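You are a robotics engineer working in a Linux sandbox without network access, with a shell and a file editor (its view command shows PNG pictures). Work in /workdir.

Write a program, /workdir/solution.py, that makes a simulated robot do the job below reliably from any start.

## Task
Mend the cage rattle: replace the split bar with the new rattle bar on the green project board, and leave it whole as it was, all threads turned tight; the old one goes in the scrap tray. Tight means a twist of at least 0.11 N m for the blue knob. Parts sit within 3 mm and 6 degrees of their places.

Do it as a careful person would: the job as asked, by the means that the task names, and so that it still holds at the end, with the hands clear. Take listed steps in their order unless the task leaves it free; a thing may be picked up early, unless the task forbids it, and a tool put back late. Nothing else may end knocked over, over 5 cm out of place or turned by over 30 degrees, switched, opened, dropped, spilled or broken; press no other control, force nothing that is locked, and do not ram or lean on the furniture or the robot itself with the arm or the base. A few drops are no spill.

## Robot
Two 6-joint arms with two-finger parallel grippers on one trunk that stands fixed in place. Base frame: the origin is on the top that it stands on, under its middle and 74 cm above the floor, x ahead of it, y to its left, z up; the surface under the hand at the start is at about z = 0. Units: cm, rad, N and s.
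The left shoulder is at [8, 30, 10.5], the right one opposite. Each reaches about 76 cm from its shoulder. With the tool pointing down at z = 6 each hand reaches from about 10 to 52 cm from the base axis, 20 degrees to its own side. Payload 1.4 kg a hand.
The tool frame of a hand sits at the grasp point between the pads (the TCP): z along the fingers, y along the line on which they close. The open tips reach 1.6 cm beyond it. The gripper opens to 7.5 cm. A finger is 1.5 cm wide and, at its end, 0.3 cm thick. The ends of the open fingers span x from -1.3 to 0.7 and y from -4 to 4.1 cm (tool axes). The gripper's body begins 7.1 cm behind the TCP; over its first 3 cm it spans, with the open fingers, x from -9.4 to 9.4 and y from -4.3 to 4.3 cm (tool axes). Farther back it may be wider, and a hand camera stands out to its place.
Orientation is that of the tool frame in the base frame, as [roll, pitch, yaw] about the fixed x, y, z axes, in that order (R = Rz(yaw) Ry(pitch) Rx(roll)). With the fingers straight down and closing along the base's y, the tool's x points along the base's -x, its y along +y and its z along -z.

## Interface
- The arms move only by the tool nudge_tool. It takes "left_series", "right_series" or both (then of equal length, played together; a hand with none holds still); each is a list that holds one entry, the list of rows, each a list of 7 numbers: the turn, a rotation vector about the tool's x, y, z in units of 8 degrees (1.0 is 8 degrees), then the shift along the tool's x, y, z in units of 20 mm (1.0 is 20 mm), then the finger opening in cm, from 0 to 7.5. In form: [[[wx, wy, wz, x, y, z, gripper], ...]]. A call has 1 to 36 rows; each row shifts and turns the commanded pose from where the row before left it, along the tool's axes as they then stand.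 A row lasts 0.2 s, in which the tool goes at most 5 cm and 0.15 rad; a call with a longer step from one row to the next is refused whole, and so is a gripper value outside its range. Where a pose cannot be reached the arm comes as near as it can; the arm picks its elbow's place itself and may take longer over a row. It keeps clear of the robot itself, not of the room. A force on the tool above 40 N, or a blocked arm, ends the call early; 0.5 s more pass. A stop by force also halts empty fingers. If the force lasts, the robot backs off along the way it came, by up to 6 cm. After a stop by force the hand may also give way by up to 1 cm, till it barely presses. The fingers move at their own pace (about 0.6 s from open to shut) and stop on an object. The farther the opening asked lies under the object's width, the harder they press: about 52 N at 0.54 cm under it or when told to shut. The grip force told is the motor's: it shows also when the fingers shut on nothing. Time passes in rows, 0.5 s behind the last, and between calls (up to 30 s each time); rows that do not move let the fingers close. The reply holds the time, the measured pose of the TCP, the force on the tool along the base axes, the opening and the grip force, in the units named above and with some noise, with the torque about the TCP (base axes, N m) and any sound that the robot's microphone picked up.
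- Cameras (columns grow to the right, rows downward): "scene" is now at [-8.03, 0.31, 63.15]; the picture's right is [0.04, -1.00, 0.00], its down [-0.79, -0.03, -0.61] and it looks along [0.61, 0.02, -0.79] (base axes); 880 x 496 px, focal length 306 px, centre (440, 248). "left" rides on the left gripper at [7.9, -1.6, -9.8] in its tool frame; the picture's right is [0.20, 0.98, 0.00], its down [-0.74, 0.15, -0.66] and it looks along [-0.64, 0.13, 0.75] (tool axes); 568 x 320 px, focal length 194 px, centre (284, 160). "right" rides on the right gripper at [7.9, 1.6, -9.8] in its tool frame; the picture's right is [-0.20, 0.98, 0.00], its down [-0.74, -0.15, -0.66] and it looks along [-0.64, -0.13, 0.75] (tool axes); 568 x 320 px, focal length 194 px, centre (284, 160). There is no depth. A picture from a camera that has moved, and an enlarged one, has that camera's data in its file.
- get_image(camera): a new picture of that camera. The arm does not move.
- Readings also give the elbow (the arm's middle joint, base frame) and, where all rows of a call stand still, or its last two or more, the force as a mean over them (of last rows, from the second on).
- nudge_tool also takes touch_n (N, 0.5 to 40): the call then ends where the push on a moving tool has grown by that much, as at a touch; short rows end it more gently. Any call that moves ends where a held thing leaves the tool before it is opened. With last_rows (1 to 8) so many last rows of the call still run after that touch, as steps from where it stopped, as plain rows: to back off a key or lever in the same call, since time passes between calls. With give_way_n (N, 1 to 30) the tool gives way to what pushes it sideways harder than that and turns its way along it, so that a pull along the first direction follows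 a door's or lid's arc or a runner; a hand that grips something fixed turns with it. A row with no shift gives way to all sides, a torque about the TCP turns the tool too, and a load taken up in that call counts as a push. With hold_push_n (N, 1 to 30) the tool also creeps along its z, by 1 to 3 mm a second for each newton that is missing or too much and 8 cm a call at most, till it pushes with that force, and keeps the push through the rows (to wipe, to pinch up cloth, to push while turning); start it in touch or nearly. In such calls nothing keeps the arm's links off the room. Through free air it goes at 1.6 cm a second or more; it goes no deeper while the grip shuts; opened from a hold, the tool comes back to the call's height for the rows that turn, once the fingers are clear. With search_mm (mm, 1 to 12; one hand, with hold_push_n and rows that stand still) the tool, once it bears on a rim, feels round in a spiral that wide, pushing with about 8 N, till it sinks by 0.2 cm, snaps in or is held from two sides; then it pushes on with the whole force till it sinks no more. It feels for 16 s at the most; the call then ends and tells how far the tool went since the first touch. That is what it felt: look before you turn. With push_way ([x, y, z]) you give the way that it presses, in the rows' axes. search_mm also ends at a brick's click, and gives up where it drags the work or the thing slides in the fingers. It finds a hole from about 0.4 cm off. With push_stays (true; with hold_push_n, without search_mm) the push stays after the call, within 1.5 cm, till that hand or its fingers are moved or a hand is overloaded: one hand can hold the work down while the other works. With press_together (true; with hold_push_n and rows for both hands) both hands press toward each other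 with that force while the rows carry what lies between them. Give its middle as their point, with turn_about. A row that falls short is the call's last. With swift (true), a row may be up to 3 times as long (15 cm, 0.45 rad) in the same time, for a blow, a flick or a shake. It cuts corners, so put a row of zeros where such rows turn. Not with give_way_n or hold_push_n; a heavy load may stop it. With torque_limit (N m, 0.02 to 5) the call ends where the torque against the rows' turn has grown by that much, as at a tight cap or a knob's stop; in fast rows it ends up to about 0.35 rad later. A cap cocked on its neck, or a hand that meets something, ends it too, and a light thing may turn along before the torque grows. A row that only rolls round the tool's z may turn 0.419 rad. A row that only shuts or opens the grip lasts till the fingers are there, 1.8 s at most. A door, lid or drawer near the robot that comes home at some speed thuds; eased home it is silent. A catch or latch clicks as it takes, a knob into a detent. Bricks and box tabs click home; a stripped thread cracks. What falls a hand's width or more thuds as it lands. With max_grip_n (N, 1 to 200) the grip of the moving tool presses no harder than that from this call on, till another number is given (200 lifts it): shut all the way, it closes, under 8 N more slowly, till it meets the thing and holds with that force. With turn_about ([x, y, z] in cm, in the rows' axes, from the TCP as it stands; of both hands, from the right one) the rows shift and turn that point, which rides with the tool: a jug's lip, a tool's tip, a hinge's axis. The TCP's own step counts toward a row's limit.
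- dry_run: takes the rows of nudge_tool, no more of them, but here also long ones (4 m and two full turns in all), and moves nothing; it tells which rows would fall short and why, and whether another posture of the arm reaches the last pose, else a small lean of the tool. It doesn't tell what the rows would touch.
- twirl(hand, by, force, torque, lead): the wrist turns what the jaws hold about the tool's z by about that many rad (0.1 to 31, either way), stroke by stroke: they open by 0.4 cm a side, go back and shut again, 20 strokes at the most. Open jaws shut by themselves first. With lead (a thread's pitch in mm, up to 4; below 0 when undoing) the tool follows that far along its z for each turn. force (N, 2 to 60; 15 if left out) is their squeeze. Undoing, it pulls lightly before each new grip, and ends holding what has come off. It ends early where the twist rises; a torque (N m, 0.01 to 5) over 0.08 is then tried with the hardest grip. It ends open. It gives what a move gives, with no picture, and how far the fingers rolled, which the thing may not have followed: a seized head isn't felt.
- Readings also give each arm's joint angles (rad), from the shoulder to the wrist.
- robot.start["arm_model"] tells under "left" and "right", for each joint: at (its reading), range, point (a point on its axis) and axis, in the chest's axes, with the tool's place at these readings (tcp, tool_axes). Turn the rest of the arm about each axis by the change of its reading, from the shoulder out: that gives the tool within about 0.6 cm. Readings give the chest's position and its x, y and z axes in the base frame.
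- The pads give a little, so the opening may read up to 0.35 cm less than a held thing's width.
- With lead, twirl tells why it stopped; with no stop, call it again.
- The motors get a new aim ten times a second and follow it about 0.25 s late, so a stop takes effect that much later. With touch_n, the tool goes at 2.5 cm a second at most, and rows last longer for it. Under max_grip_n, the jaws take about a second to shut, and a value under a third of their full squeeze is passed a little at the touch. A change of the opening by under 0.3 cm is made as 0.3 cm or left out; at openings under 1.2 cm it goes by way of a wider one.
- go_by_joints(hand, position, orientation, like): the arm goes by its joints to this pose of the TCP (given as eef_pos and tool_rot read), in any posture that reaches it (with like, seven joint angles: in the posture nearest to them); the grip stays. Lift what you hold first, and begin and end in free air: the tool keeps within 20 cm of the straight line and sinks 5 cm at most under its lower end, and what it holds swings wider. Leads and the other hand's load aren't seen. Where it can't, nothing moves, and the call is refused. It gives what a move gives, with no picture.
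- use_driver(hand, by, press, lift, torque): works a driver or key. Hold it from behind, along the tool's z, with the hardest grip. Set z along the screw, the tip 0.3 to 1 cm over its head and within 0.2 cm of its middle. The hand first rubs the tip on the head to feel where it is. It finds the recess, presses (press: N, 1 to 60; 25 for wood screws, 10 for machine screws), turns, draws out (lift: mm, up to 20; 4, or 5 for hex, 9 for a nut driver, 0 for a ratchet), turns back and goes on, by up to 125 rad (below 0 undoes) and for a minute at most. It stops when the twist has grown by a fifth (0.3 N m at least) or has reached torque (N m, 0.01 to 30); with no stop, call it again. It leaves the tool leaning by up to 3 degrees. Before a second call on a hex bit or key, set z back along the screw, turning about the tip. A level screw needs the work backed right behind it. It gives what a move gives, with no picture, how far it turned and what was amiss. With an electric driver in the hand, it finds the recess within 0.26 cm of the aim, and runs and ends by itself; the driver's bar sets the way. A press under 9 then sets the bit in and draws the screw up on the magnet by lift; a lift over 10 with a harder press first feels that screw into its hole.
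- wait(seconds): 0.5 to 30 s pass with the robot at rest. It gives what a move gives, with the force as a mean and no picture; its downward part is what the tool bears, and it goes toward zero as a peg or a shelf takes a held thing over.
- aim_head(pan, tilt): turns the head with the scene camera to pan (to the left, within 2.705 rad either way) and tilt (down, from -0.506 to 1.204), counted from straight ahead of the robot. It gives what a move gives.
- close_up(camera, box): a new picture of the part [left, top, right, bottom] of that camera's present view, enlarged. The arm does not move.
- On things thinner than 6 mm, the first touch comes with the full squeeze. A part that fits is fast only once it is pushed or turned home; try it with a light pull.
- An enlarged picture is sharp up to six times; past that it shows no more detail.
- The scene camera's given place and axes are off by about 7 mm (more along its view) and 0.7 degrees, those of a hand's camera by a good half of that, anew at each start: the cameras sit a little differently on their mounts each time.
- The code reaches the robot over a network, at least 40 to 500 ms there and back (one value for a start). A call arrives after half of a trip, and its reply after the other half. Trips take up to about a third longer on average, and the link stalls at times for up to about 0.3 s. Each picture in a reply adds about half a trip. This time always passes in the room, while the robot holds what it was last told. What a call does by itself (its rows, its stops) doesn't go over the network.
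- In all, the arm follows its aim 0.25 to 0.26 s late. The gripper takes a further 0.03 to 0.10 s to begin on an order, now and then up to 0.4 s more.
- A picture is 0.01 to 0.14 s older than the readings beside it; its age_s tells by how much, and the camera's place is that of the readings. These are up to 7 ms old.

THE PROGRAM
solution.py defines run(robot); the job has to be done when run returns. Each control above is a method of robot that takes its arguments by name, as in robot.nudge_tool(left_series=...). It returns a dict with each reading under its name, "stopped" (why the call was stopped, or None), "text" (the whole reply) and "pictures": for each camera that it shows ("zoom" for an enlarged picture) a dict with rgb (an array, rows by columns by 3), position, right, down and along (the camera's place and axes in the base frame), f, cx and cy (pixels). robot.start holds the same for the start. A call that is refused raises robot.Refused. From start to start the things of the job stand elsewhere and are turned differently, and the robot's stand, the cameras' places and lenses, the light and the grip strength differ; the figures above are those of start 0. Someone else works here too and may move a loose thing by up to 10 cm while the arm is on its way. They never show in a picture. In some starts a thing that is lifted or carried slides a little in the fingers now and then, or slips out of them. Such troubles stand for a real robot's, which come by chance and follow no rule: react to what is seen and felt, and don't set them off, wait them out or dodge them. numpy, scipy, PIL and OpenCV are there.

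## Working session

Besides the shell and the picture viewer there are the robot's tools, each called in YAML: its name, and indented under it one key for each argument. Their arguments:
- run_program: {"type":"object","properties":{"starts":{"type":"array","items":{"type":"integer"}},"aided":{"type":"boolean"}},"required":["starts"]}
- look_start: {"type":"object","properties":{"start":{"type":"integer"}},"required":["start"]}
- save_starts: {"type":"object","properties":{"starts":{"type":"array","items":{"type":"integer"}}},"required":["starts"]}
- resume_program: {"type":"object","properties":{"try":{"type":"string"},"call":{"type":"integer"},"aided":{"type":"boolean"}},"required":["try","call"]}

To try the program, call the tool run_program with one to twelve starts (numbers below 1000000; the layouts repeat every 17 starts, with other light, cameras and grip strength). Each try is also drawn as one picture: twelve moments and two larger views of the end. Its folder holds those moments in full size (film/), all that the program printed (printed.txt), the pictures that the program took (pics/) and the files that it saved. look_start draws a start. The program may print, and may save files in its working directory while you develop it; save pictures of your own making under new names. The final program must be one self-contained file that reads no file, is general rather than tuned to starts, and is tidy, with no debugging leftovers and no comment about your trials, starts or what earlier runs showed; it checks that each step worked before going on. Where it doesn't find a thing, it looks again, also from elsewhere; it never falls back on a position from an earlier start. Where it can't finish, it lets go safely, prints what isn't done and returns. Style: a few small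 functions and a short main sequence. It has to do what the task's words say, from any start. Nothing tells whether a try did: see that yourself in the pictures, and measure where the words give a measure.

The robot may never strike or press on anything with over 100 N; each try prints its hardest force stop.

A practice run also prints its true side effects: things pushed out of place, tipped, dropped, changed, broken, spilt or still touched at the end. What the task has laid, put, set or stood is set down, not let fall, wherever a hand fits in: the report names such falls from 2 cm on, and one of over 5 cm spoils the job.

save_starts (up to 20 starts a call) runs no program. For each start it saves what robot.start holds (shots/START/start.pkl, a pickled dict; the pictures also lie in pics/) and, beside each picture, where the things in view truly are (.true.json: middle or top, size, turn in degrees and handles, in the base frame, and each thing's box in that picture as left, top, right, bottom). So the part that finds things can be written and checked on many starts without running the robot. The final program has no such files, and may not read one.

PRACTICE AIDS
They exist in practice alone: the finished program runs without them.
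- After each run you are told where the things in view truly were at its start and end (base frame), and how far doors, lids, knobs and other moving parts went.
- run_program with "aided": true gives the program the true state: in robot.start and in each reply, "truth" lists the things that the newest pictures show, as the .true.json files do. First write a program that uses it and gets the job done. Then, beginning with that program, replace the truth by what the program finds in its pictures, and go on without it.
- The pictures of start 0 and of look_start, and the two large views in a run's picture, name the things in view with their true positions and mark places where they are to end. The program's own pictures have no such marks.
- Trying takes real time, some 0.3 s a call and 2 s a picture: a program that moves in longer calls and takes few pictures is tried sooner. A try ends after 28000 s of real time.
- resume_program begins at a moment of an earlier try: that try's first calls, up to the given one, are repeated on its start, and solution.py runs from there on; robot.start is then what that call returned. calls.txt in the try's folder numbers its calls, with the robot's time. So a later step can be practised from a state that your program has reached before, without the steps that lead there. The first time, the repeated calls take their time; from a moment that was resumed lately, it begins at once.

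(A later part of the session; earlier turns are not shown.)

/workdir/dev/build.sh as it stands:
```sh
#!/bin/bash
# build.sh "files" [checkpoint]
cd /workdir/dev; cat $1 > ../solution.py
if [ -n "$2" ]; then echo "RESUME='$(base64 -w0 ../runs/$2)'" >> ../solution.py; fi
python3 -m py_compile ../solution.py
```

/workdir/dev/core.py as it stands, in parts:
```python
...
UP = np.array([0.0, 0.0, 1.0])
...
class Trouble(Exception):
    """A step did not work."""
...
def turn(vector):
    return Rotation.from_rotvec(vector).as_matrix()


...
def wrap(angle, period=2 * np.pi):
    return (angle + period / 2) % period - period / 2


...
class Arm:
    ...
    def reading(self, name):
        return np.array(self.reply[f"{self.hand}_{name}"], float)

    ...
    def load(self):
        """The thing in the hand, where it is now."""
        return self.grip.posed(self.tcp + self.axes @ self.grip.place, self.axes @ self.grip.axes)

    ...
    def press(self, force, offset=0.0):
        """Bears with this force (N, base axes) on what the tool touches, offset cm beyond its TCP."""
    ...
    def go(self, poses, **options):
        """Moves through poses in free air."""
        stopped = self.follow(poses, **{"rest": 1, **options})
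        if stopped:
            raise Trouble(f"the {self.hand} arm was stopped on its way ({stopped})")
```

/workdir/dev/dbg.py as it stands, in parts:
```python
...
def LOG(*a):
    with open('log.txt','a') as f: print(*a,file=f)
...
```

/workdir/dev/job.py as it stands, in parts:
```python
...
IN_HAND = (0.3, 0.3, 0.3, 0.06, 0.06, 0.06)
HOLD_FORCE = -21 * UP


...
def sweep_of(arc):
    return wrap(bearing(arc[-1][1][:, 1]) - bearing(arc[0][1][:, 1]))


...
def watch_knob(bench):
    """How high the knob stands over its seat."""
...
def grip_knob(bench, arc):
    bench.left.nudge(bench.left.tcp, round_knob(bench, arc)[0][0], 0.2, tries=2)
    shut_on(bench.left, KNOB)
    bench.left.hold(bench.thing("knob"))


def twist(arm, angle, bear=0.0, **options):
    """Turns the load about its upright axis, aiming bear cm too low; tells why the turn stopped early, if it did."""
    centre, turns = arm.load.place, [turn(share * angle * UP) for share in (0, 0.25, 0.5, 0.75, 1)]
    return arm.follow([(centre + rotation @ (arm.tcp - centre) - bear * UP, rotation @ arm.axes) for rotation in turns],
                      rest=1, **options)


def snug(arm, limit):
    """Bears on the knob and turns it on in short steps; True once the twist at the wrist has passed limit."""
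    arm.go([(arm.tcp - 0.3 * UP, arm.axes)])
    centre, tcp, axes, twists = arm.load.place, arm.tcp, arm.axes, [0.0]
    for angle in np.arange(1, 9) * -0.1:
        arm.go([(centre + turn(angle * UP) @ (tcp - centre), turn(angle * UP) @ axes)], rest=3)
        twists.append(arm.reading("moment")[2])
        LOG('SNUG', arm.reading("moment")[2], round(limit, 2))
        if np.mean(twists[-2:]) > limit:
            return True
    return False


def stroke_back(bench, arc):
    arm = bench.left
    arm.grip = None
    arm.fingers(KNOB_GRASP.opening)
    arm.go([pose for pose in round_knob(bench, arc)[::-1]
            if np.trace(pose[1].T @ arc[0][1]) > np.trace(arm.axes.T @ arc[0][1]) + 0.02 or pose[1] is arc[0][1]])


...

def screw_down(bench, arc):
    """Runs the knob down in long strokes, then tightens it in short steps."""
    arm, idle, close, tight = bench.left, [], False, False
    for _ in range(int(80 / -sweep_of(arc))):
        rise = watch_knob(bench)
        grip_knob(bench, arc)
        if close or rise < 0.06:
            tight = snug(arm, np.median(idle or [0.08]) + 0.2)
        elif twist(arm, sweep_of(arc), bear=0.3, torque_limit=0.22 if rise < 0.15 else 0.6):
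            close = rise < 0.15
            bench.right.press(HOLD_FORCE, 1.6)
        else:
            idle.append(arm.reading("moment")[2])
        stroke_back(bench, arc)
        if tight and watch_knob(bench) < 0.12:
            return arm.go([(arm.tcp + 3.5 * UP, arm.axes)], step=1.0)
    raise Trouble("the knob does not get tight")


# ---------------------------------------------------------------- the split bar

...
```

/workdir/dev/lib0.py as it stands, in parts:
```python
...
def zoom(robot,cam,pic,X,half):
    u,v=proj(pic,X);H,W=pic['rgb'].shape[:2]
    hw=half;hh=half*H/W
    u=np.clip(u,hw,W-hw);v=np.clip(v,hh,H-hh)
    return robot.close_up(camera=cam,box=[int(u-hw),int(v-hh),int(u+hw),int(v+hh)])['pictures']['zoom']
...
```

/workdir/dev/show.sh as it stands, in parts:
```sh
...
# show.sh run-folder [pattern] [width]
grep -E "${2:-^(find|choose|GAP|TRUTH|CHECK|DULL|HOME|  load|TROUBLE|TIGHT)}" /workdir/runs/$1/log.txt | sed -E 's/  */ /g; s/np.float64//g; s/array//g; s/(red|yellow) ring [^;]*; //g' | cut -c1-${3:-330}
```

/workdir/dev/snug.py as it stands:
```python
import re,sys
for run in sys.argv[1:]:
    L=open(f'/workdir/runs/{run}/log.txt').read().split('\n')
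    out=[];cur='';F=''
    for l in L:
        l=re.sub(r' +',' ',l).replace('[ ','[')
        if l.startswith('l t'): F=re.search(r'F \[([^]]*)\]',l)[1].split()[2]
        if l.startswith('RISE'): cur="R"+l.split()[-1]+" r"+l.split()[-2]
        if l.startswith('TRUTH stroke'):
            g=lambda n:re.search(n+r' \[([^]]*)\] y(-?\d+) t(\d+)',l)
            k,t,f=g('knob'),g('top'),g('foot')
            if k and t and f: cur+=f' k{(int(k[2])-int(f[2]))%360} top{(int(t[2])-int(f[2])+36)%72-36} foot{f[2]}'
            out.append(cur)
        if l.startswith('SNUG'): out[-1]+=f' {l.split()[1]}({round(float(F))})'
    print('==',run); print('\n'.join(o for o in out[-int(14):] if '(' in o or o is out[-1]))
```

```bash
cd /workdir; for s in 5 7; do echo == $s; grep -n -B8 -A28 -m1 "^TROUBLE" runs/042_start$s/log.txt | sed -E 's/ +/ /g' | grep -v register | cut -c1-260; done
```

```text
== 5
306-GAP 1.12 [39.27 2.01 11.2 ] [39.2 1.84 7.38] [0.13 0.44] [39.34 1.98 11.2 ]
307- slide [0. 0. 0.2]
308-l t 320.3 p [39.06 1.99 13.68] yaw 20 z [0.26 0.1 ] F [-3. 3.8 -2.6] M [-0.01 -0.02 -0.03] w 2.49 36.0 oF [-1.4, -0.4, 19.5]
309- slide [0.06 0. 0.06]
310-choose left None (3.9, 0.7, np.float64(1.07)) [(array([29.13, 20.19, 4.64]), -23, np.float64(0.3)), (array([29.13, 20.19, 3.14]), -23, np.float64(0.3)), (array([29.13, 20.19, 7.14]), -23, np.float64(0.3))]
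311-travel left [39.06 1.99 13.68] [29.13 20.19 4.64] 14.4
312-l t 325.5 p [29.09 20.03 4.8 ] yaw -23 z [ 0.27 -0.11] F [-0.1 -0.1 0.8] M [-0.01 0.04 -0.03] w 0.0 26.7 stopped in row 16 (left hand): the held thing left the tool; the commanded pose is now the measured one ['stopped in row 16 (left hand): the held thing
313:TROUBLE take_knob_off the left arm was stopped on its way (stopped in row 16 (left hand): the held thing left the tool; the commanded pose is now the measured one)
314-TRUTH trouble red ring [39.19 1.9 2.9 ] y96 t0; yellow ring [39.19 1.9 4.4 ] y96 t0; bar [39.79 4.5 4.7 ] y94 t0; bar [36.89 3.1 4.7 ] y95 t0; bar [37.19 0. 4.7 ] y97 t0; bar [40.39 -0.6 4.7 ] y96 t0; bar [39.29 15.1 4.3 ] y90 t0; top [39.19 1.8 8.7 ] y96 
315-l t 326.7 p [29.1 20.04 4.8 ] yaw -23 z [ 0.27 -0.11] F [ 0.5 0.5 -0.2] M [0.01 0. 0.04] w 4.44 0.1 oF [-0.3, -0.6, 7.0]
316-l t 327.9 p [29.1 20.12 5.3 ] yaw -23 z [ 0.27 -0.11] F [-0.1 -0.8 -1.7] M [ 0.02 -0.06 0.07] w 4.44 0.0 oF [0.1, -0.3, 6.7]
317-travel left [29.1 20.12 5.3 ] [33. 31.99 15. ] 5.3
318-l t 330.7 p [33.1 31.95 14.98] yaw 17 z [0.1 0.02] F [-2.8 0.3 -2.8] M [0.04 0.02 0. ] w 4.44 0.0 oF [-0.1, 0.0, 6.5]
319-r t 333.5 p [35.08 -5.69 9.41] yaw -35 z [0.46 0.61] F [ 2.1 1.8 -0.7] M [ 0. -0.04 -0.07] w 0.0 10.2 oF [-2.7, -0.1, -1.6]
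320-travel right [35.08 -5.69 9.41] [ 33. -32.01 15. ] 9.4
321-r t 337.2 p [ 32.83 -32.09 14.99] yaw -17 z [ 0.07 -0.05] F [-3.8 0.8 -2.2] M [ 0.03 -0.06 -0.03] w 0.0 10.5 oF [-2.6, 0.3, -1.4]
322-find rattle 0 [39.41 1.9 0.8 ] yaw 6.9 [0. 0. 1.] 0.96
323-find tray 0 [ 39.48 -12.24 0.8 ] yaw -0.1 [0. 0. 1.] 0.71
324-find new bar 0 [39.38 15.17 0.8 ] yaw 0.0 [0. 0. 1.] 1.0
326-find knob 1 [39.8 3.09 10.6 ] yaw -0.1 [0. 0. 1.] 0.05
327-find knob 1 [28.09 19.8 0.8 ] yaw 0.0 [0. 0. 1.] 0.98
328-find knob 1 [28.62 19.98 2.22] yaw -157.2 [-0.92 -0.39 0. ] 1.0
329-choose left knob (6.03, 0.56, 0.0) [(array([27.16, 19.36, 6.5 ]), 23, np.float64(0.6)), (array([27.16, 19.36, 3. ]), 23, np.float64(0.6))]
330-choose left knob (6.03, 0.56, 0.0) [(array([27.16, 19.36, 6.5 ]), 23, np.float64(0.6)), (array([27.16, 19.36, 3. ]), 23, np.float64(0.6))]
331-travel left [33.11 31.93 15.01] [27.16 19.36 6.5 ] 6.5
332-l t 342.5 p [27.26 19.15 6.41] yaw 23 z [0.52 0.22] F [-0.1 -0.9 1.7] M [ 0.02 0.1 -0.05] w 4.44 0.1 oF [-2.3, 1.0, -1.7]
334- refresh knob [27.85 19.86 2.22] d [-0.77 -0.12 0. ] yaw -157.6 tilt 90.0 share 0.09
335-travel left [27.17 18.98 6.3 ] [33. 31.99 15. ] 7.0
336-l t 345.6 p [32.85 32.16 15.02] yaw 18 z [0.1 0.03] F [-3.3 -0.7 -1.8] M [ 0.03 -0.04 0.03] w 4.44 0.0 oF [-1.8, 0.9, -1.1]
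337-find knob 0 [28.11 19.88 2.22] yaw -158.3 [-0.93 -0.37 0. ] 0.13
339-find knob 1 [39.97 2.91 10.6 ] yaw -0.1 [0. 0. 1.] 0.03
340-find knob 1 [31.83 14.97 0.8 ] yaw -0.6 [0. 0. 1.] 0.97
341-find knob 1 [30.63 14.52 2.22] yaw 20.4 [0.94 0.35 0. ] 0.98
== 7
327-GAP 1.13 [37.89 2.12 11.2 ] [37.8 1.73 7.38] [0.16 0.52] [37.51 1.91 11.11]
328- slide [0. 0. 0.2]
329-l t 350.3 p [37.33 1.98 13.26] yaw 19 z [0.22 0.07] F [-3.4 3.9 -2.8] M [ 0.02 -0.05 0.05] w 2.54 32.1 oF [0.1, 0.1, 24.5]
330- slide [-0.02 -0.01 -0.07]
331-choose left None (4.02, 0.68, np.float64(1.05)) [(array([27.8 , 20.28, 4.07]), -24, np.float64(0.26)), (array([27.8 , 20.28, 2.57]), -24, np.float64(0.26)), (array([27.8 , 20.28, 6.57]), -24, np.float64(0.26))]
332-travel left [37.33 1.98 13.26] [27.8 20.28 4.07] 13.9
333-l t 353.7 p [32.07 12.34 13.91] yaw -5 z [ 0.25 -0.02] F [ 0.6 -0.1 -1.5] M [ 0.01 -0.03 -0.01] w 0.0 15.9 stopped in row 8 (left hand): the held thing left the tool; the commanded pose is now the measured one ['stopped in row 8 (left hand): the held thing
334:TROUBLE take_knob_off the left arm was stopped on its way (stopped in row 8 (left hand): the held thing left the tool; the commanded pose is now the measured one)
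335-TRUTH trouble red ring [37.87 1.79 2.9 ] y97 t0; yellow ring [37.87 1.79 4.4 ] y97 t0; bar [38.37 4.29 4.8 ] y101 t0; bar [35.47 2.99 4.8 ] y100 t0; bar [35.87 -0.21 4.8 ] y104 t0; bar [38.97 -0.71 4.8 ] y99 t0; bar [38.37 14.99 4.4 ] y90 t0; top [37.87 1.
336-l t 354.9 p [32.08 12.34 13.91] yaw -5 z [ 0.25 -0.02] F [-0.3 0.7 -0.2] M [0.01 0.01 0.01] w 4.36 0.1 oF [-0.9, -1.3, 7.1]
337-l t 356.1 p [32.05 12.37 14.43] yaw -5 z [ 0.25 -0.03] F [-1.9 2.2 -2.1] M [-0.03 -0.05 0.03] w 4.36 0.0 oF [0.2, -2.0, 6.0]
338-travel left [32.05 12.37 14.43] [33. 32.01 15. ] 14.4
339-l t 359.1 p [32.83 31.95 15.1 ] yaw 17 z [0.09 0.03] F [-4.2 -1.1 -1.9] M [ 0.03 -0.02 0.04] w 4.36 0.1 oF [-0.2, -1.0, 5.6]
340-r t 362.2 p [33.84 -5.69 9.29] yaw -37 z [0.43 0.61] F [ 3.7 2.1 -1.3] M [ 0.03 -0.06 -0.06] w 0.0 10.7 oF [-2.1, 0.4, -2.1]
341-travel right [33.84 -5.69 9.29] [ 33. -31.99 15. ] 9.3
342-r t 365.8 p [ 32.75 -32.19 15.17] yaw -17 z [ 0.08 -0.05] F [-3.2 1.7 -2.1] M [ 0.02 -0.04 -0.02] w 0.0 10.5 oF [-1.9, -0.3, -1.5]
343-find rattle 0 [37.94 1.95 0.8 ] yaw 6.4 [0. 0. 1.] 0.96
344-find tray 0 [ 38.5 -12.17 0.8 ] yaw -0.1 [0. 0. 1.] 0.72
345-find new bar 0 [38.41 15.24 0.8 ] yaw 0.0 [0. 0. 1.] 1.0
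347-find knob 1 [38.27 3.08 10.6 ] yaw -0.1 [0. 0. 1.] 0.07
348-find knob 1 [38.56 7.81 0.8 ] yaw 1.0 [0. 0. 1.] 0.98
349-find knob 1 [37.23 7.68 2.22] yaw 3.9 [1. 0.07 0. ] 1.0
350-TROUBLE take_knob_off neither hand can get at the fallen knob
351-TRUTH trouble red ring [37.87 1.69 3. ] y96 t0; yellow ring [37.87 1.69 4.5 ] y96 t0; bar [38.37 4.29 4.8 ] y101 t0; bar [35.47 2.99 4.8 ] y100 t0; bar [35.77 -0.11 4.8 ] y100 t1; bar [38.97 -0.81 4.8 ] y98 t0; bar [38.37 14.99 4.4 ] y90 t0; top [37.87 1.6
352-travel left [32.85 31.94 15.12] [33. 32.01 15. ] 15.0
353-l t 370.3 p [32.93 32.04 14.96] yaw 17 z [0.09 0.03] F [-2.1 0.3 -1. ] M [0.01 0.03 0.03] w 4.36 0.0 oF [-3.2, 0.7, -1.3]
354-travel right [ 32.76 -32.21 15.18] [ 33. -31.99 15. ] 15.0
355-r t 372.0 p [ 32.76 -32.21 15.18] yaw -17 z [ 0.08 -0.04] F [3.1 0.1 2. ] M [-0.02 0.02 0.03] w 0.0 11.4 oF [-1.8, -1.0, -0.7]
356-find rattle 0 [37.81 1.69 0.8 ] yaw 6.3 [0. 0. 1.] 0.95
357-find tray 0 [ 38.36 -12.43 0.8 ] yaw -0.2 [0. 0. 1.] 0.72
358-find new bar 0 [38.28 14.99 0.8 ] yaw -0.0 [0. 0. 1.] 1.0
359-find knob 0 [37.24 7.65 2.22] yaw 6.4 [0.99 0.11 0. ] 1.0
360-TROUBLE take_knob_off neither hand can get at the fallen knob
361-TRUTH trouble red ring [37.87 1.69 3. ] y96 t0; yellow ring [37.87 1.69 4.5 ] y96 t0; bar [38.37 4.29 4.8 ] y101 t0; bar [35.47 2.99 4.8 ] y100 t0; bar [35.77 -0.11 4.8 ] y100 t1; bar [38.97 -0.81 4.8 ] y98 t0; bar [38.37 14.99 4.4 ] y90 t0; top [37.87 1.6
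362-travel left [32.93 32.04 14.96] [33. 32.01 15. ] 15.0
```

```bash
cd /workdir; for s in 2 8; do echo == $s; grep -n -B6 -A22 -m1 "^TROUBLE" runs/042_start$s/log.txt | sed -E 's/ +/ /g' | grep -v register | cut -c1-200; grep -m1 "^TRUTH trouble" runs/042_start$s/log.txt | sed -E 's/ +/ /g'; done;  for s in 5 7; do grep  "^TRUTH trouble" runs/042_start$s/log.txt | sed -E 's/ +/ /g' | grep -oE "blue knob[^;]*" | head -2; done; ls runs/042_start7/pics | tail -12
```

```text
== 2
580- slide [ 0.08 -0.01 0.28]
581-l t 549.6 p [28.85 10.91 4.97] yaw -14 z [ 0.28 -0.06] F [ 0.4 0. -2.4] M [-0.02 -0.07 0.04] w 3.04 31.4 oF [2.0, 1.7, 19.3]
582- slide [ 0.09 -0.01 -0.06]
583-choose left None (0.28, 0.31, 0.0) [(array([36.41, 2. , 14.61]), -40, np.float64(0.3)), (array([36.41, 2. , 10.41]), -40, np.float64(0.3))]
584-travel left [28.85 10.91 4.97] [36.41 2. 14.61] 15.5
585-l t 552.5 p [30.34 9.34 15.6 ] yaw -18 z [ 0.29 -0.09] F [-1.2 -0.2 -0.6] M [-0.03 0.03 0.01] w 0.0 27.0 stopped in row 7 (left hand): the held thing left the tool; the commanded pose is now the m
586:TROUBLE put_top_back the left arm was stopped on its way (stopped in row 7 (left hand): the held thing left the tool; the commanded pose is now the measured one)
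587-TRUTH trouble red ring [36.63 1.74 2.9 ] y95 t0; yellow ring [36.63 1.74 4.4 ] y95 t0; bar [37.23 4.34 4.8 ] y96 t0; bar [34.33 3.04 4.8 ] y102 t0; bar [34.63 -0.06 4.8 ] y100 t0; bar [37.73 -0.76
588-l t 553.9 p [30.36 9.34 15.6 ] yaw -18 z [ 0.29 -0.09] F [-1.7 2.5 -1.4] M [-0.05 0. 0.03] w 4.56 0.1 oF [-0.7, -0.8, 6.1]
589-l t 555.2 p [30.4 9.32 15.95] yaw -18 z [ 0.29 -0.09] F [-2.2 1.9 -2.1] M [-0.06 -0.02 0. ] w 4.56 0.1 oF [-0.2, -0.9, 5.2]
590-travel left [30.4 9.32 15.95] [33. 32.01 15. ] 15.0
591-l t 558.7 p [32.82 32.04 15.1 ] yaw 17 z [0.09 0.03] F [-2.6 0.2 -1.4] M [ 0.06 -0.01 0. ] w 4.56 0.1 oF [-0.1, -0.3, 5.1]
592-r t 561.6 p [32.96 -6.11 9.35] yaw -30 z [0.37 0.66] F [3.6 1.1 0.6] M [ 0. -0.04 -0.07] w 0.0 9.8 oF [-3.3, 0.0, -2.0]
593-travel right [32.96 -6.11 9.35] [ 33. -31.99 15. ] 9.3
594-r t 565.3 p [ 32.73 -32.13 14.93] yaw -17 z [ 0.08 -0.03] F [-3.6 -0.1 -1.7] M [ 0.02 -0.06 -0.08] w 0.0 10.3 oF [-2.7, -0.3, -1.7]
595-find rattle 0 [36.59 1.66 0.8 ] yaw 4.8 [0. 0. 1.] 0.99
596-find tray 0 [ 36.96 -12.21 0.8 ] yaw 0.0 [0. 0. 1.] 0.73
597-find knob 0 [26.95 20.29 0.8 ] yaw 80.9 [0. 0. 1.] 0.98
598-find split bar 0 [ 33.48 -14.27 1.7 ] yaw 29.3 [0.87 0.49 0. ] 0.85
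600-find top 1 [36.27 1.13 7.3 ] yaw 30.9 [0. 0. 1.] 0.47
601-find top 1 [36.44 1.2 8.4 ] yaw 32.2 [0. 0. 1.] 0.25
602-find top 1 [29.43 10.37 0.8 ] yaw 28.0 [0. 0. 1.] 1.0
603-travel left [32.84 32.03 15.12] [33. 32.01 15. ] 15.0
604-l t 569.7 p [32.96 32.03 14.88] yaw 17 z [0.09 0.03] F [-2.9 -0.3 0. ] M [-0.02 0.02 0.03] w 4.56 0.1 oF [-2.6, 0.0, -1.6]
605-r t 570.6 p [ 32.75 -32.14 14.94] yaw -17 z [ 0.08 -0.03] F [-3.1 0.2 -0.9] M [ 0.06 0. -0.07] w 0.0 9.6 {'max_grip_n': 40} oF [-1.9, 0.0, 0.2]
606-choose right None (0.46, 0.72, np.float64(0.15)) [(array([33.35, -5.3 , 7.62]), -30, np.float64(0.85)), (array([34.49, -3.36, 5.64]), -30, np.float64(0.85)), (array([35.41, -1.81, 4.06]), -30, np.
607-travel right [ 32.75 -32.14 14.94] [33.35 -5.3 7.62] 7.6
608-r t 574.7 p [32.89 -5.42 7.33] yaw -31 z [0.37 0.64] F [ 0.1 -0.7 2.1] M [-0.06 0. 0.02] w 0.0 9.9 oF [-1.9, -1.1, 0.0]
TRUTH trouble red ring [36.63 1.74 2.9 ] y95 t0; yellow ring [36.63 1.74 4.4 ] y95 t0; bar [37.23 4.34 4.8 ] y96 t0; bar [34.33 3.04 4.8 ] y102 t0; bar [34.63 -0.06 4.8 ] y100 t0; bar [37.73 -0.76 4.8 ] y98 t0; bar [39.33 1.84 4.8 ] y100 t0; top [29.43 10.34 2.1 ] y124 t0; blue knob [26.93 20.34 1.9 ] y-1 t0; split bar [ 36.63 -12.46 1.7 ] y120 t90; foot [36.63 1.64 5.7 ] y95 t0; scrap tray [ 37.03 -12.26 1.9 ] y90 t0
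== 8
482- slide [0.03 0.06 0.09]
483-l t 443.7 p [32.7 9.04 9.93] yaw -38 z [ 0.23 -0.18] F [-1. 1.6 -2.1] M [-0.07 0.02 0.02] w 0.86 36.0 oF [-1.7, 0.3, 0.2]
484- slide [ 0.11 -0.09 -0.13]
485-choose left None (0.58, 0.37, 0.06) [(array([35.83, -4.29, 10.3 ]), -14, np.float64(0.3)), (array([35.83, -4.29, 8. ]), -14, np.float64(0.3))]
486-travel left [32.7 9.04 9.93] [39.33 -4.21 10.3 ] 10.6
487-l t 446.2 p [38.13 -2.13 10.77] yaw -18 z [ 0.28 -0.1 ] F [ 1.7 -2.1 1.1] M [0.01 0.02 0.04] w 0.0 45.5 stopped in row 8 (left hand): the held thing left the tool; the commanded pose is now the me
488:TROUBLE fit_new_bar the left arm was stopped on its way (stopped in row 8 (left hand): the held thing left the tool; the commanded pose is now the measured one)
489-TRUTH trouble red ring [33.44 -4.39 3. ] y91 t0; yellow ring [33.44 -4.39 4.5 ] y91 t0; bar [34.14 -1.79 4.8 ] y92 t0; bar [31.24 -2.89 4.8 ] y90 t0; bar [31.24 -6.09 4.8 ] y91 t0; bar [34.24 -6.9
490-l t 447.3 p [38.21 -2.14 10.57] yaw -18 z [ 0.28 -0.1 ] F [ 4.1 -3.9 1.6] M [0.01 0.06 0.04] w 2.4 0.0 oF [0.2, 0.3, -0.4]
491-l t 448.5 p [38.29 -2.25 10.85] yaw -18 z [ 0.28 -0.1 ] F [-1.3 2.8 -2.8] M [-0.02 -0.03 0.02] w 2.4 0.1 oF [-0.1, -0.9, 0.1]
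492-travel left [38.29 -2.25 10.85] [32.99 32. 15. ] 10.8
493-l t 452.7 p [33.29 32.01 15.29] yaw 17 z [0.1 0.02] F [-3.4 0. -1.8] M [ 0.04 -0.05 0.04] w 2.4 0.1 oF [-0.9, 0.1, -0.3]
494-travel right [ 36.26 -19.47 13.1 ] [ 32.99 -32. 15. ] 13.1
495-r t 457.5 p [ 32.93 -32.03 14.85] yaw -17 z [ 0.09 -0.03] F [ 3.1 0.6 -0.2] M [ 0.02 -0.04 0.05] w 7.45 0.1 oF [-1.8, -1.3, -1.1]
496-find rattle 0 [33.44 -4.38 0.8 ] yaw 2.1 [0. 0. 1.] 0.98
497-find tray 0 [ 33.36 -18.62 0.8 ] yaw 0.9 [0. 0. 1.] 0.89
498-find knob 0 [22.86 14.16 0.8 ] yaw 70.1 [0. 0. 1.] 0.95
499-find top 0 [25.5 4.24 0.8 ] yaw 45.3 [0. 0. 1.] 1.0
500-find split bar 0 [ 30.31 -19.88 1.7 ] yaw 22.5 [0.92 0.38 0. ] 0.89
502-find new bar 1 [32.96 8.79 0.8 ] yaw -0.0 [0. 0. 1.] 0.2
503-find new bar 1 [36.14 -4.19 1.2 ] yaw -0.0 [0. 0. 1.] 0.01
504-find new bar 1 [36.27 2.63 0.8 ] yaw 0.2 [0. 0. 1.] 1.0
505-find new bar 1 [35.83 2.58 1.3 ] yaw 5.6 [1. 0.1 0. ] 0.81
506-choose right None (8.36, 0.26, np.float64(0.39)) [(array([ 36.68, -19.28, 13. ]), -268, np.float64(0.7))]
507-travel right [ 32.93 -32.03 14.85] [ 36.68 -19.28 13. ] 13.0
508-r t 466.7 p [ 36.65 -19.38 13.1 ] yaw -268 z [-0.03 0.64] F [-3.1 0.7 -1.7] M [-0.09 -0.06 -0.02] w 7.45 0.1 oF [-1.3, -0.3, -0.1]
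509-choose left new bar (2.39, 0.48, np.float64(0.0)) [(array([36.14, 2.75, 11.17]), -42, np.float64(0.3)), (array([36.14, 2.75, 7.67]), -42, np.float64(0.3))]
510-travel left [33.32 32. 15.31] [36.14 2.75 11.17] 11.2
TRUTH trouble red ring [33.44 -4.39 3. ] y91 t0; yellow ring [33.44 -4.39 4.5 ] y91 t0; bar [34.14 -1.79 4.8 ] y92 t0; bar [31.24 -2.89 4.8 ] y90 t0; bar [31.24 -6.09 4.8 ] y91 t0; bar [34.24 -6.99 4.8 ] y91 t0; bar [36.34 2.51 4.4 ] y102 t0; top [25.54 4.31 2.1 ] y137 t0; blue knob [23.04 14.31 1.9 ] y9 t0; split bar [ 33.34 -18.49 1.7 ] y112 t90; foot [33.44 -4.39 5.7 ] y91 t0; scrap tray [ 33.14 -18.69 1.9 ] y90 t0
blue knob [28.09 19.8 1.9 ] y45 t0
blue knob [31.89 15. 1.9 ] y39 t0
blue knob [38.17 7.79 1.9 ] y32 t175
blue knob [38.27 7.69 1.9 ] y32 t180
290_scene.json
290_scene.png
293_zoom.json
293_zoom.png
294_zoom.json
294_zoom.png
295_zoom.json
295_zoom.png
296_zoom.json
296_zoom.png
297_scene.json
297_scene.png
```

```bash
cd /workdir; python3 - <<'E'
import json,glob,numpy as np
from PIL import Image
ims=[]
for run,p in (('042_start7',[38.27,7.69,1.9]),('042_start5',[31.89,15,1.9])):
    fs=sorted(glob.glob(f'runs/{run}/pics/*zoom.json'))[-8:]
    best=None
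    for f in fs:
        j=json.load(open(f)); 
        if best is None: print(j.keys())
        R=np.array([j['right'],j['down'],j['along']]); l=R@(np.array(p)-j['position']); u=j['cx']+j['f']*l[0]/l[2]; v=j['cy']+j['f']*l[1]/l[2]
        d=np.hypot(u-440,v-248)
        if best is None or d<best[0]: best=(d,f,u,v,j['f']/l[2])
    d,f,u,v,s=best; print(best)
    im=Image.open(f.replace('.json','.png')).crop((u-100,v-100,u+100,v+100)).resize((500,500),Image.LANCZOS); ims.append(im)
o=Image.new('RGB',(1000,500)); [o.paste(im,(500*i,0)) for i,im in enumerate(ims)]; o.save('dev/v.png')
E
```

```text
dict_keys(['position', 'right', 'down', 'along', 'f', 'cx', 'cy', 'age_s'])
(np.float64(16.931781582246003), 'runs/042_start7/pics/289_zoom.json', np.float64(451.2086620394244), np.float64(260.6905919024627), np.float64(25.871764474161246))
dict_keys(['position', 'right', 'down', 'along', 'f', 'cx', 'cy', 'age_s'])
(np.float64(13.44544908571546), 'runs/042_start5/pics/286_zoom.json', np.float64(451.9452250430146), np.float64(254.17184735620572), np.float64(25.10080138074282))
```

View /workdir/dev/v.png

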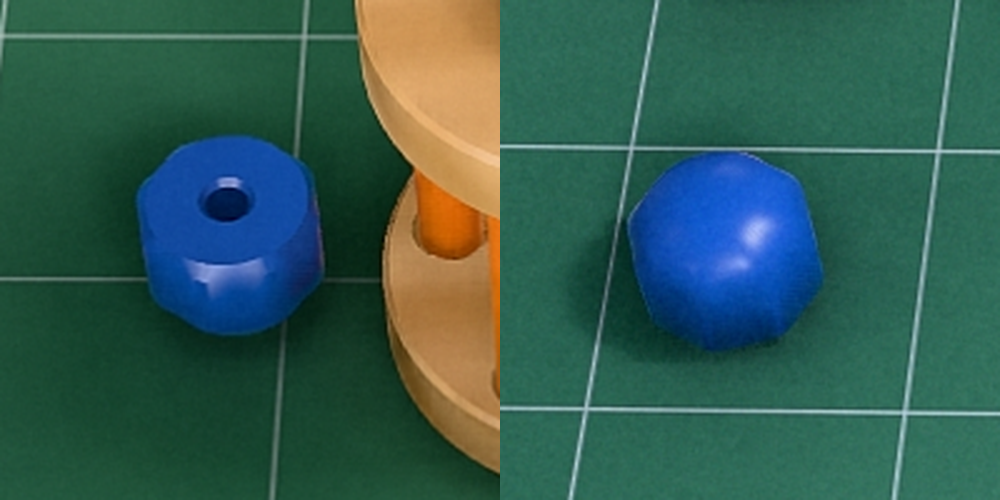

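```bash
cd /workdir/dev; python3 - <<'E'
j=open('job.py').read()
a=j.index('def snug(arm'); b=j.index('def stroke_back')
j=j[:a]+'''def snug(arm, twists):
    """Bears on the knob and turns it on in short steps; gives by how much the twist (N m) exceeds that of free running."""
    arm.go([(arm.tcp - 0.45 * UP, arm.axes)])
    centre, tcp, axes = arm.load.place, arm.tcp, arm.axes
    for step in range(1, 9):
        rotation = turn(-0.1 * step * UP)
        arm.go([(centre + rotation @ (tcp - centre), rotation @ axes)], rest=3)
        twists.append(arm.reading("moment")[2])
        excess = np.mean(twists[-2:]) - np.clip(np.median(twists), 0.04, 0.1)
        LOG('SNUG', arm.reading("moment")[2], round(excess, 2))
        if excess > AMPLE_TWIST and step > 1:
            break
    return excess


'''+j[b:]
a=j.index('def screw_down'); b=j.index('# ---------------------------------------------------------------- the split bar')
j=j[:a]+'''def screw_down(bench, arc):
    """Runs the knob down in long strokes, then tightens it in short steps till the twist is ample or drags the foot along."""
    arm, twists, close, rise = bench.left, [0.07] * 4, False, watch_knob(bench)
    for _ in range(int(80 / -sweep_of(arc))):
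        yaw, excess = bench.foot.yaw, 0.0
        grip_knob(bench, arc)
        if close or rise < 0.06:
            excess = snug(arm, twists)
        elif twist(arm, sweep_of(arc), bear=0.3, torque_limit=0.25 if rise < 0.12 else 0.6):
            close = rise < 0.12
            bench.right.press(HOLD_FORCE, 1.6)
        stroke_back(bench, arc)
        rise = watch_knob(bench)
        if rise < 0.12 and excess > (ENOUGH_TWIST if wrap(yaw - bench.foot.yaw) > 0.08 else AMPLE_TWIST):
            return arm.go([(arm.tcp + 3.5 * UP, arm.axes)], step=1.0)
    raise Trouble("the knob does not get tight")


'''+j[b:]
j=j.replace('''HOLD_FORCE = -21 * UP
''','''HOLD_FORCE = -22 * UP
ENOUGH_TWIST, AMPLE_TWIST = 0.15, 0.2
''')
open('job.py','w').write(j)
E
cd ..; grep -h "CHECKPOINT" runs/042_start{3,6,1,7}/log.txt | tr '\n' ';'; dev/build.sh "core.py see.py bench.py dbg.py job.py" 042_start6/ck_put_top_back.pkl
```

```text
CHECKPOINT survey 17;CHECKPOINT take_knob_off 225;CHECKPOINT take_top_off 249;CHECKPOINT scrap_split_bar 288;CHECKPOINT fit_new_bar 331;CHECKPOINT put_top_back 392;CHECKPOINT put_knob_back 656;CHECKPOINT finish 661;CHECKPOINT survey 17;CHECKPOINT take_knob_off 206;CHECKPOINT take_top_off 234;CHECKPOINT scrap_split_bar 272;CHECKPOINT fit_new_bar 397;CHECKPOINT put_top_back 465;CHECKPOINT put_knob_back 834;CHECKPOINT finish 839;CHECKPOINT survey 17;CHECKPOINT take_knob_off 218;CHECKPOINT take_top_off 247;CHECKPOINT scrap_split_bar 283;CHECKPOINT fit_new_bar 349;CHECKPOINT put_top_back 409;CHECKPOINT put_knob_back 628;CHECKPOINT finish 633;CHECKPOINT survey 17;
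```

resume_program:
  try: "042_start6"
  call: 465
  aided: true

```text
start 6: the program ran to its end; ended at 974 s after 235 calls; force stops 0; side effects: none; picture: runs/043_start6/film.png
truly, at the start (base frame, cm): rattle bar middle [31.3, -1.4, 4.8], turned 90.0 degrees; rattle bar middle [31.3, -4.6, 4.8], turned 90.0 degrees; rattle bar middle [33.5, 10.0, 4.4], turned 90.0 degrees; rattle top middle [33.5, -3.0, 8.7], turned 90.0 degrees; blue knob middle [33.5, -3.0, 11.1], turned 90.0 degrees; rattle scrap top [33.5, -17.5, 1.2], turned 90.0 degrees; scrap tray middle [33.5, -17.5, 1.9], turned 90.0 degrees; pink t-shirt middle [18.9, 45.7, 3.2], its own corners (two of the hem, then the upper outer ends) [[29.1, 48.4, 0.2], [20.2, 49.9, 0.1], [11.6, 52.9, 0.3], [22.7, 36.4, 0.1]], the middle of its top edge [9.3, 42.3, 0.9], 23% lying open; rattle foot middle [33.5, -3.0, 5.7], turned 90.0 degrees; green project board middle [33.5, -3.0, 1.2], turned 90.0 degrees
truly, at the end (base frame, cm): red rattle ring middle [34.5, -3.5, 3.0], turned 83.0 degrees; rattle bar middle [35.7, -1.0, 4.8], turned 77.0 degrees; rattle bar middle [32.6, -1.6, 4.8], turned 79.0 degrees; rattle bar middle [32.2, -4.7, 4.8], turned 79.0 degrees; rattle bar middle [35.0, -6.1, 4.8], turned 80.0 degrees; rattle top middle [34.5, -3.5, 8.7], turned 83.0 degrees; blue knob middle [34.5, -3.4, 11.1], turned 139.0 degrees; split bar middle [33.8, -17.4, 1.7], turned 116.0 degrees; rattle scrap top [33.9, -17.6, 1.2], turned 90.0 degrees; scrap tray middle [33.9, -17.6, 1.9], turned 90.0 degrees; pink t-shirt middle [18.9, 45.7, 3.2], its own corners (two of the hem, then the upper outer ends) [[29.1, 48.4, 0.2], [20.2, 49.9, 0.1], [11.6, 52.9, 0.3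], [22.7, 36.4, 0.1]], the middle of its top edge [9.3, 42.3, 0.9], 23% lying open; rattle foot middle [34.5, -3.4, 5.7], turned 83.0 degrees; green project board middle [33.9, -3.1, 1.2], turned 90.0 degrees
The rattle is mended, its knob is tight and the split bar lies in the scrap tray.
```

```bash
cd /workdir; ls -d runs/043*; python3 dev/snug.py $(basename runs/043*); for s in 6 1; do echo == $s; awk '/CHECKPOINT scrap_split_bar/{f=1} /CHECKPOINT fit_new_bar/{f=0} f' runs/042_start$s/log.txt | grep -E "^(HOME|  load|choose|TRUTH home|  refresh)" | sed -E 's/ +/ /g' | sed -E 's/^TRUTH home.*; (bar \[[^]]*\] y-?[0-9]+ t[0-9]+); (top|split|blue).*/T \1/' | cut -c1-150; done
```

```text
runs/043_start6
== 043_start6
R0.015 r2.59 k233 top0 foot87 0.03(6) 0.05(2) 0.06(6) 0.06(6) 0.11(7) 0.09(8) 0.07(6) 0.05(1)
R0.022 r2.58 k185 top0 foot87 0.09(4) 0.04(3) 0.07(3) 0.07(3) 0.08(3) 0.11(1) 0.09(3) 0.09(5)
R0.014 r2.58 k138 top0 foot87 0.07(1) 0.07(4) 0.09(5) 0.06(5) 0.09(4) 0.09(3) 0.11(0) 0.14(1)
R0.002 r2.57 k87 top-1 foot87 0.14(1) 0.21(-1) 0.18(6) 0.23(1) 0.25(4) 0.36(6)
R0.0 r2.54 k55 top-1 foot83
== 6
choose right None (8.36, 0.23, np.float64(0.38)) [(array([ 35.85, -17.51, 13. ]), 90, np.float64(0.7))]
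choose left new bar (3.55, 0.53, np.float64(0.0)) [(array([32.88, 10.63, 11.17]), -36, np.float64(0.3)), (array([32.88, 10.63, 7.67]), -36, np.float64
 refresh new bar [33.05 10.57 0.8 ] d [0.03 0.05 0. ] yaw 0.0 tilt 0.0 share 1.00
 refresh new bar [33.02 10.58 0.8 ] d [-0.03 0.01 0. ] yaw 0.0 tilt 0.0 share 1.00
 refresh new bar [33.02 10.58 0.8 ] d [-0. 0. 0.] yaw 0.0 tilt 0.0 share 1.00
choose left None (0.54, 0.34, 0.06) [(array([35.75, -2.5 , 10.23]), -13, np.float64(0.3)), (array([35.75, -2.5 , 7.93]), -13, np.float64(0.3))]
 refresh rattle [33.27 -2.52 0.8 ] d [ 0.07 -0.02 0. ] yaw -0.8 tilt 0.0 share 1.00
 load new bar [39.87 -2.82 3.95] d [ 0.04 -0.06 0.04] axis [-0.42 0.8 ] share 0.74
 refresh rattle [33.28 -2.53 0.8 ] d [ 0.01 -0. 0. ] yaw -0.6 tilt 0.0 share 0.96
 load new bar [35.92 -2.47 2.73] d [-0.02 0.1 -0.02] axis [ 0.3 -1.54] share 0.73
 refresh rattle [33.35 -2.62 0.8 ] d [ 0.07 -0.1 0. ] yaw -2.1 tilt 0.0 share 0.96
 load new bar [36.03 -2.77 0.54] d [-0.03 -0.13 -0.63] axis [ 0.4 -0.36] share 0.58
HOME [-0.01 -0.05 -0.66]
T bar [35.98 -2.86 4.8 ] y113 t1
 refresh rattle [33.4 -2.65 0.8 ] d [ 0.05 -0.03 0. ] yaw -2.8 tilt 0.0 share 0.97
 load new bar [35.98 -2.67 3.14] d [-0.02 0.09 0.1 ] axis [ 0.56 -0.89] share 0.66
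 refresh rattle [33.4 -2.66 0.8 ] d [ 0. -0. 0.] yaw -2.8 tilt 0.0 share 0.97
 load new bar [36.09 -2.88 2.8 ] d [ 0.06 -0.09 0.01] axis [0.14 0.17] share 0.66
 refresh rattle [33.4 -2.66 0.8 ] d [0. 0. 0.] yaw -2.8 tilt 0.0 share 0.97
 load new bar [36.27 -3.04 1.75] d [-0.01 -0.07 0.11] axis [-0.28 1.87] share 0.63
HOME [ 0.17 -0.25 0.55]
T bar [36.18 -2.86 5.7 ] y114 t1
 refresh rattle [33.4 -2.66 0.8 ] d [0. 0. 0.] yaw -2.8 tilt 0.0 share 0.97
 load new bar [36.25 -3.02 2.67] d [-0. 0.08 -0.09] axis [-0.23 1.06] share 0.64
 refresh rattle [33.4 -2.65 0.8 ] d [0. 0. 0.] yaw -2.9 tilt 0.0 share 0.97
 load new bar [36.08 -2.53 3.16] d [0. 0.06 0.38] axis [ 0.76 -1.27] share 0.70
 refresh rattle [33.4 -2.66 0.8 ] d [ 0. -0. 0.] yaw -2.9 tilt 0.0 share 0.97
 load new bar [36.21 -3.09 2.07] d [ 0.01 -0.09 0.01] axis [0.38 1.31] share 0.69
HOME [ 0.12 -0.3 0.87]
T bar [36.18 -2.96 5.7 ] y114 t0
 refresh rattle [33.4 -2.66 0.8 ] d [-0. 0. 0.] yaw -2.8 tilt 0.0 share 0.97
 load new bar [36.04 -2.97 2.33] d [ 0.02 -0.04 -0.26] axis [0.66 1.58] share 0.65
 refresh rattle [33.4 -2.66 0.8 ] d [0. 0. 0.] yaw -2.9 tilt 0.0 share 0.97
 load new bar [36.11 -2.64 2.96] d [-0.03 0.06 0.15] axis [-0.41 -0.72] share 0.62
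 refresh rattle [33.41 -2.68 0.8 ] d [ 0.01 -0.02 0. ] yaw -3.2 tilt 0.0 share 0.94
 load new bar [36.1 -2.97 1.33] d [-0.02 -0.05 0.11] axis [-1.32 0.67] share 0.64
HOME [ 0. -0.14 0.13]
T bar [35.98 -2.86 5. ] y114 t2
== 1
choose right None (8.36, 0.45, np.float64(0.39)) [(array([ 37.05, -18.24, 13. ]), -268, np.float64(0.7))]
choose left new bar (3.55, 0.57, np.float64(0.0)) [(array([33.5 , 9.68, 11.17]), -36, np.float64(0.3)), (array([33.5 , 9.68, 7.67]), -36, np.float64(0
 refresh new bar [33.65 9.63 0.8 ] d [0.01 0.06 0. ] yaw 0.0 tilt 0.0 share 0.99
 refresh new bar [33.64 9.65 0.8 ] d [-0.02 0.01 0. ] yaw 0.0 tilt 0.0 share 1.00
 refresh new bar [33.63 9.64 0.8 ] d [-0.01 -0. 0. ] yaw 0.0 tilt 0.0 share 1.00
choose left None (0.53, 0.4, 0.05) [(array([36.48, -3.22, 10.2 ]), -18, np.float64(0.3)), (array([36.48, -3.22, 7.9 ]), -18, np.float64(0.3))]
 refresh rattle [33.83 -3.25 0.8 ] d [-0.02 0.09 0. ] yaw 3.3 tilt 0.0 share 0.94
 load new bar [40.58 -3.24 3.93] d [ 0.09 -0.02 0.01] axis [-0.44 0.58] share 0.79
 refresh rattle [33.85 -3.27 0.8 ] d [ 0.01 -0.02 0. ] yaw 3.7 tilt 0.0 share 0.96
 load new bar [36.58 -3.05 2.8 ] d [0.04 0. 0.01] axis [-0.41 -0.16] share 0.75
 refresh rattle [33.85 -3.28 0.8 ] d [ 0. -0. 0.] yaw 3.7 tilt 0.0 share 0.96
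 load new bar [36.75 -3.19 2.15] d [-0.05 -0.01 -0.01] axis [-0.89 0. ] share 0.76
HOME [ 0.21 -0.09 0.95]
T bar [36.68 -3.11 5.7 ] y110 t1
 refresh rattle [33.85 -3.28 0.8 ] d [-0. 0. 0.] yaw 3.7 tilt 0.0 share 0.95
 load new bar [36.63 -3.08 2.56] d [-0.02 0.02 -0. ] axis [-0.9 0.07] share 0.76
 refresh rattle [33.85 -3.27 0.8 ] d [0. 0. 0.] yaw 3.7 tilt 0.0 share 0.96
 load new bar [36.4 -3.18 2.83] d [ 0.02 -0.01 0.01] axis [-0.47 0.42] share 0.76
 refresh rattle [33.87 -3.29 0.8 ] d [ 0.02 -0.02 0. ] yaw 3.3 tilt 0.0 share 0.95
 load new bar [36.57 -3.13 1.15] d [ 0. -0. -0.05] axis [-0.79 0.19] share 0.64
HOME [ 0.01 0.01 -0.05]
T bar [36.48 -3.11 4.8 ] y111 t1
```

```bash
cd /workdir; for r in runs/04[012]_*; do echo "$r: $(awk '/CHECKPOINT survey/{f=1} /^TROUBLE/{t=1} /^CHECKPOINT/{t=0} f&&!t&&/^find/' $r/log.txt | grep -v 'split bar' | sed -E 's/ +/ /g' | cut -c1-60 | tr '\n' ';')"; done; grep -h "  load" runs/042_*/log.txt | sed -E 's/ +/ /g; s/\[ /[/g' | awk '{n=$2; if($2=="new"||$2=="split"){n=$2}; match($0,/ d \[[^]]*\]/); s=substr($0,RSTART+4,RLENGTH-5); split(s,a," "); m=sqrt(a[1]^2+a[2]^2+a[3]^2); if(m>0.3) print}' | cut -c1-120
```

```text
runs/040_start0: 
runs/040_start1: 
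runs/040_start10: find rattle 0 [33.21 -3.33 0.8 ] -2.2 0.96;
runs/040_start12: find rattle 0 [39.8 2.98 0.8 ] -77.3 0.98;
runs/040_start13: find rattle 0 [38.67 2.29 0.8 ] -3.1 0.97;
runs/040_start14: 
runs/040_start15: 
runs/040_start2: 
runs/041_start0: find rattle 0 [27.31 2.51 0.8 ] yaw 1.6 [0. 0. 1.] 0.97;
runs/041_start1: 
runs/041_start14: find rattle 0 [39.6 1.42 0.8 ] yaw -8.8 [0. 0. 1.] 0.98;
runs/042_start1: find rattle 0 [34.47 -3.51 0.8 ] yaw -1.4 [0. 0. 1.] 0.96;
runs/042_start2: find rattle 0 [37.14 1.47 0.8 ] yaw -3.7 [0. 0. 1.] 0.95;
runs/042_start3: find rattle 0 [28.88 1.65 0.8 ] yaw -11.5 [0. 0. 1.] 0.97;
runs/042_start4: find rattle 0 [33.65 -4.03 0.8 ] yaw -1.7 [0. 0. 1.] 0.95;
runs/042_start5: 
runs/042_start6: find rattle 0 [35.24 -3.96 0.8 ] yaw -32.9 [0. 0. 1.] 0.97;
runs/042_start7: 
runs/042_start8: find rattle 0 [34.58 -4.93 0.8 ] yaw -8.5 [0. 0. 1.] 0.95;
 load top [25.97 4.78 2.83] d [0.11 0.03 0.3 ] axis [0.85 0.38] share 0.90
 load split bar [38.7 -3.98 3.34] d [-0.45 -0.18 -0.45] axis [8.37 3.11] share 0.63
 load split bar [38.94 -2.81 3.02] d [-0.43 -0.11 -0.43] axis [8.09 4.09] share 0.63
 load new bar [36.03 -2.77 0.54] d [-0.03 -0.13 -0.63] axis [0.4 -0.36] share 0.58
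 load new bar [36.08 -2.53 3.16] d [0. 0.06 0.38] axis [0.76 -1.27] share 0.70
 load split bar [39.03 -4.28 3.32] d [-0.41 -0.16 -0.32] axis [9.38 3.68] share 0.56
```

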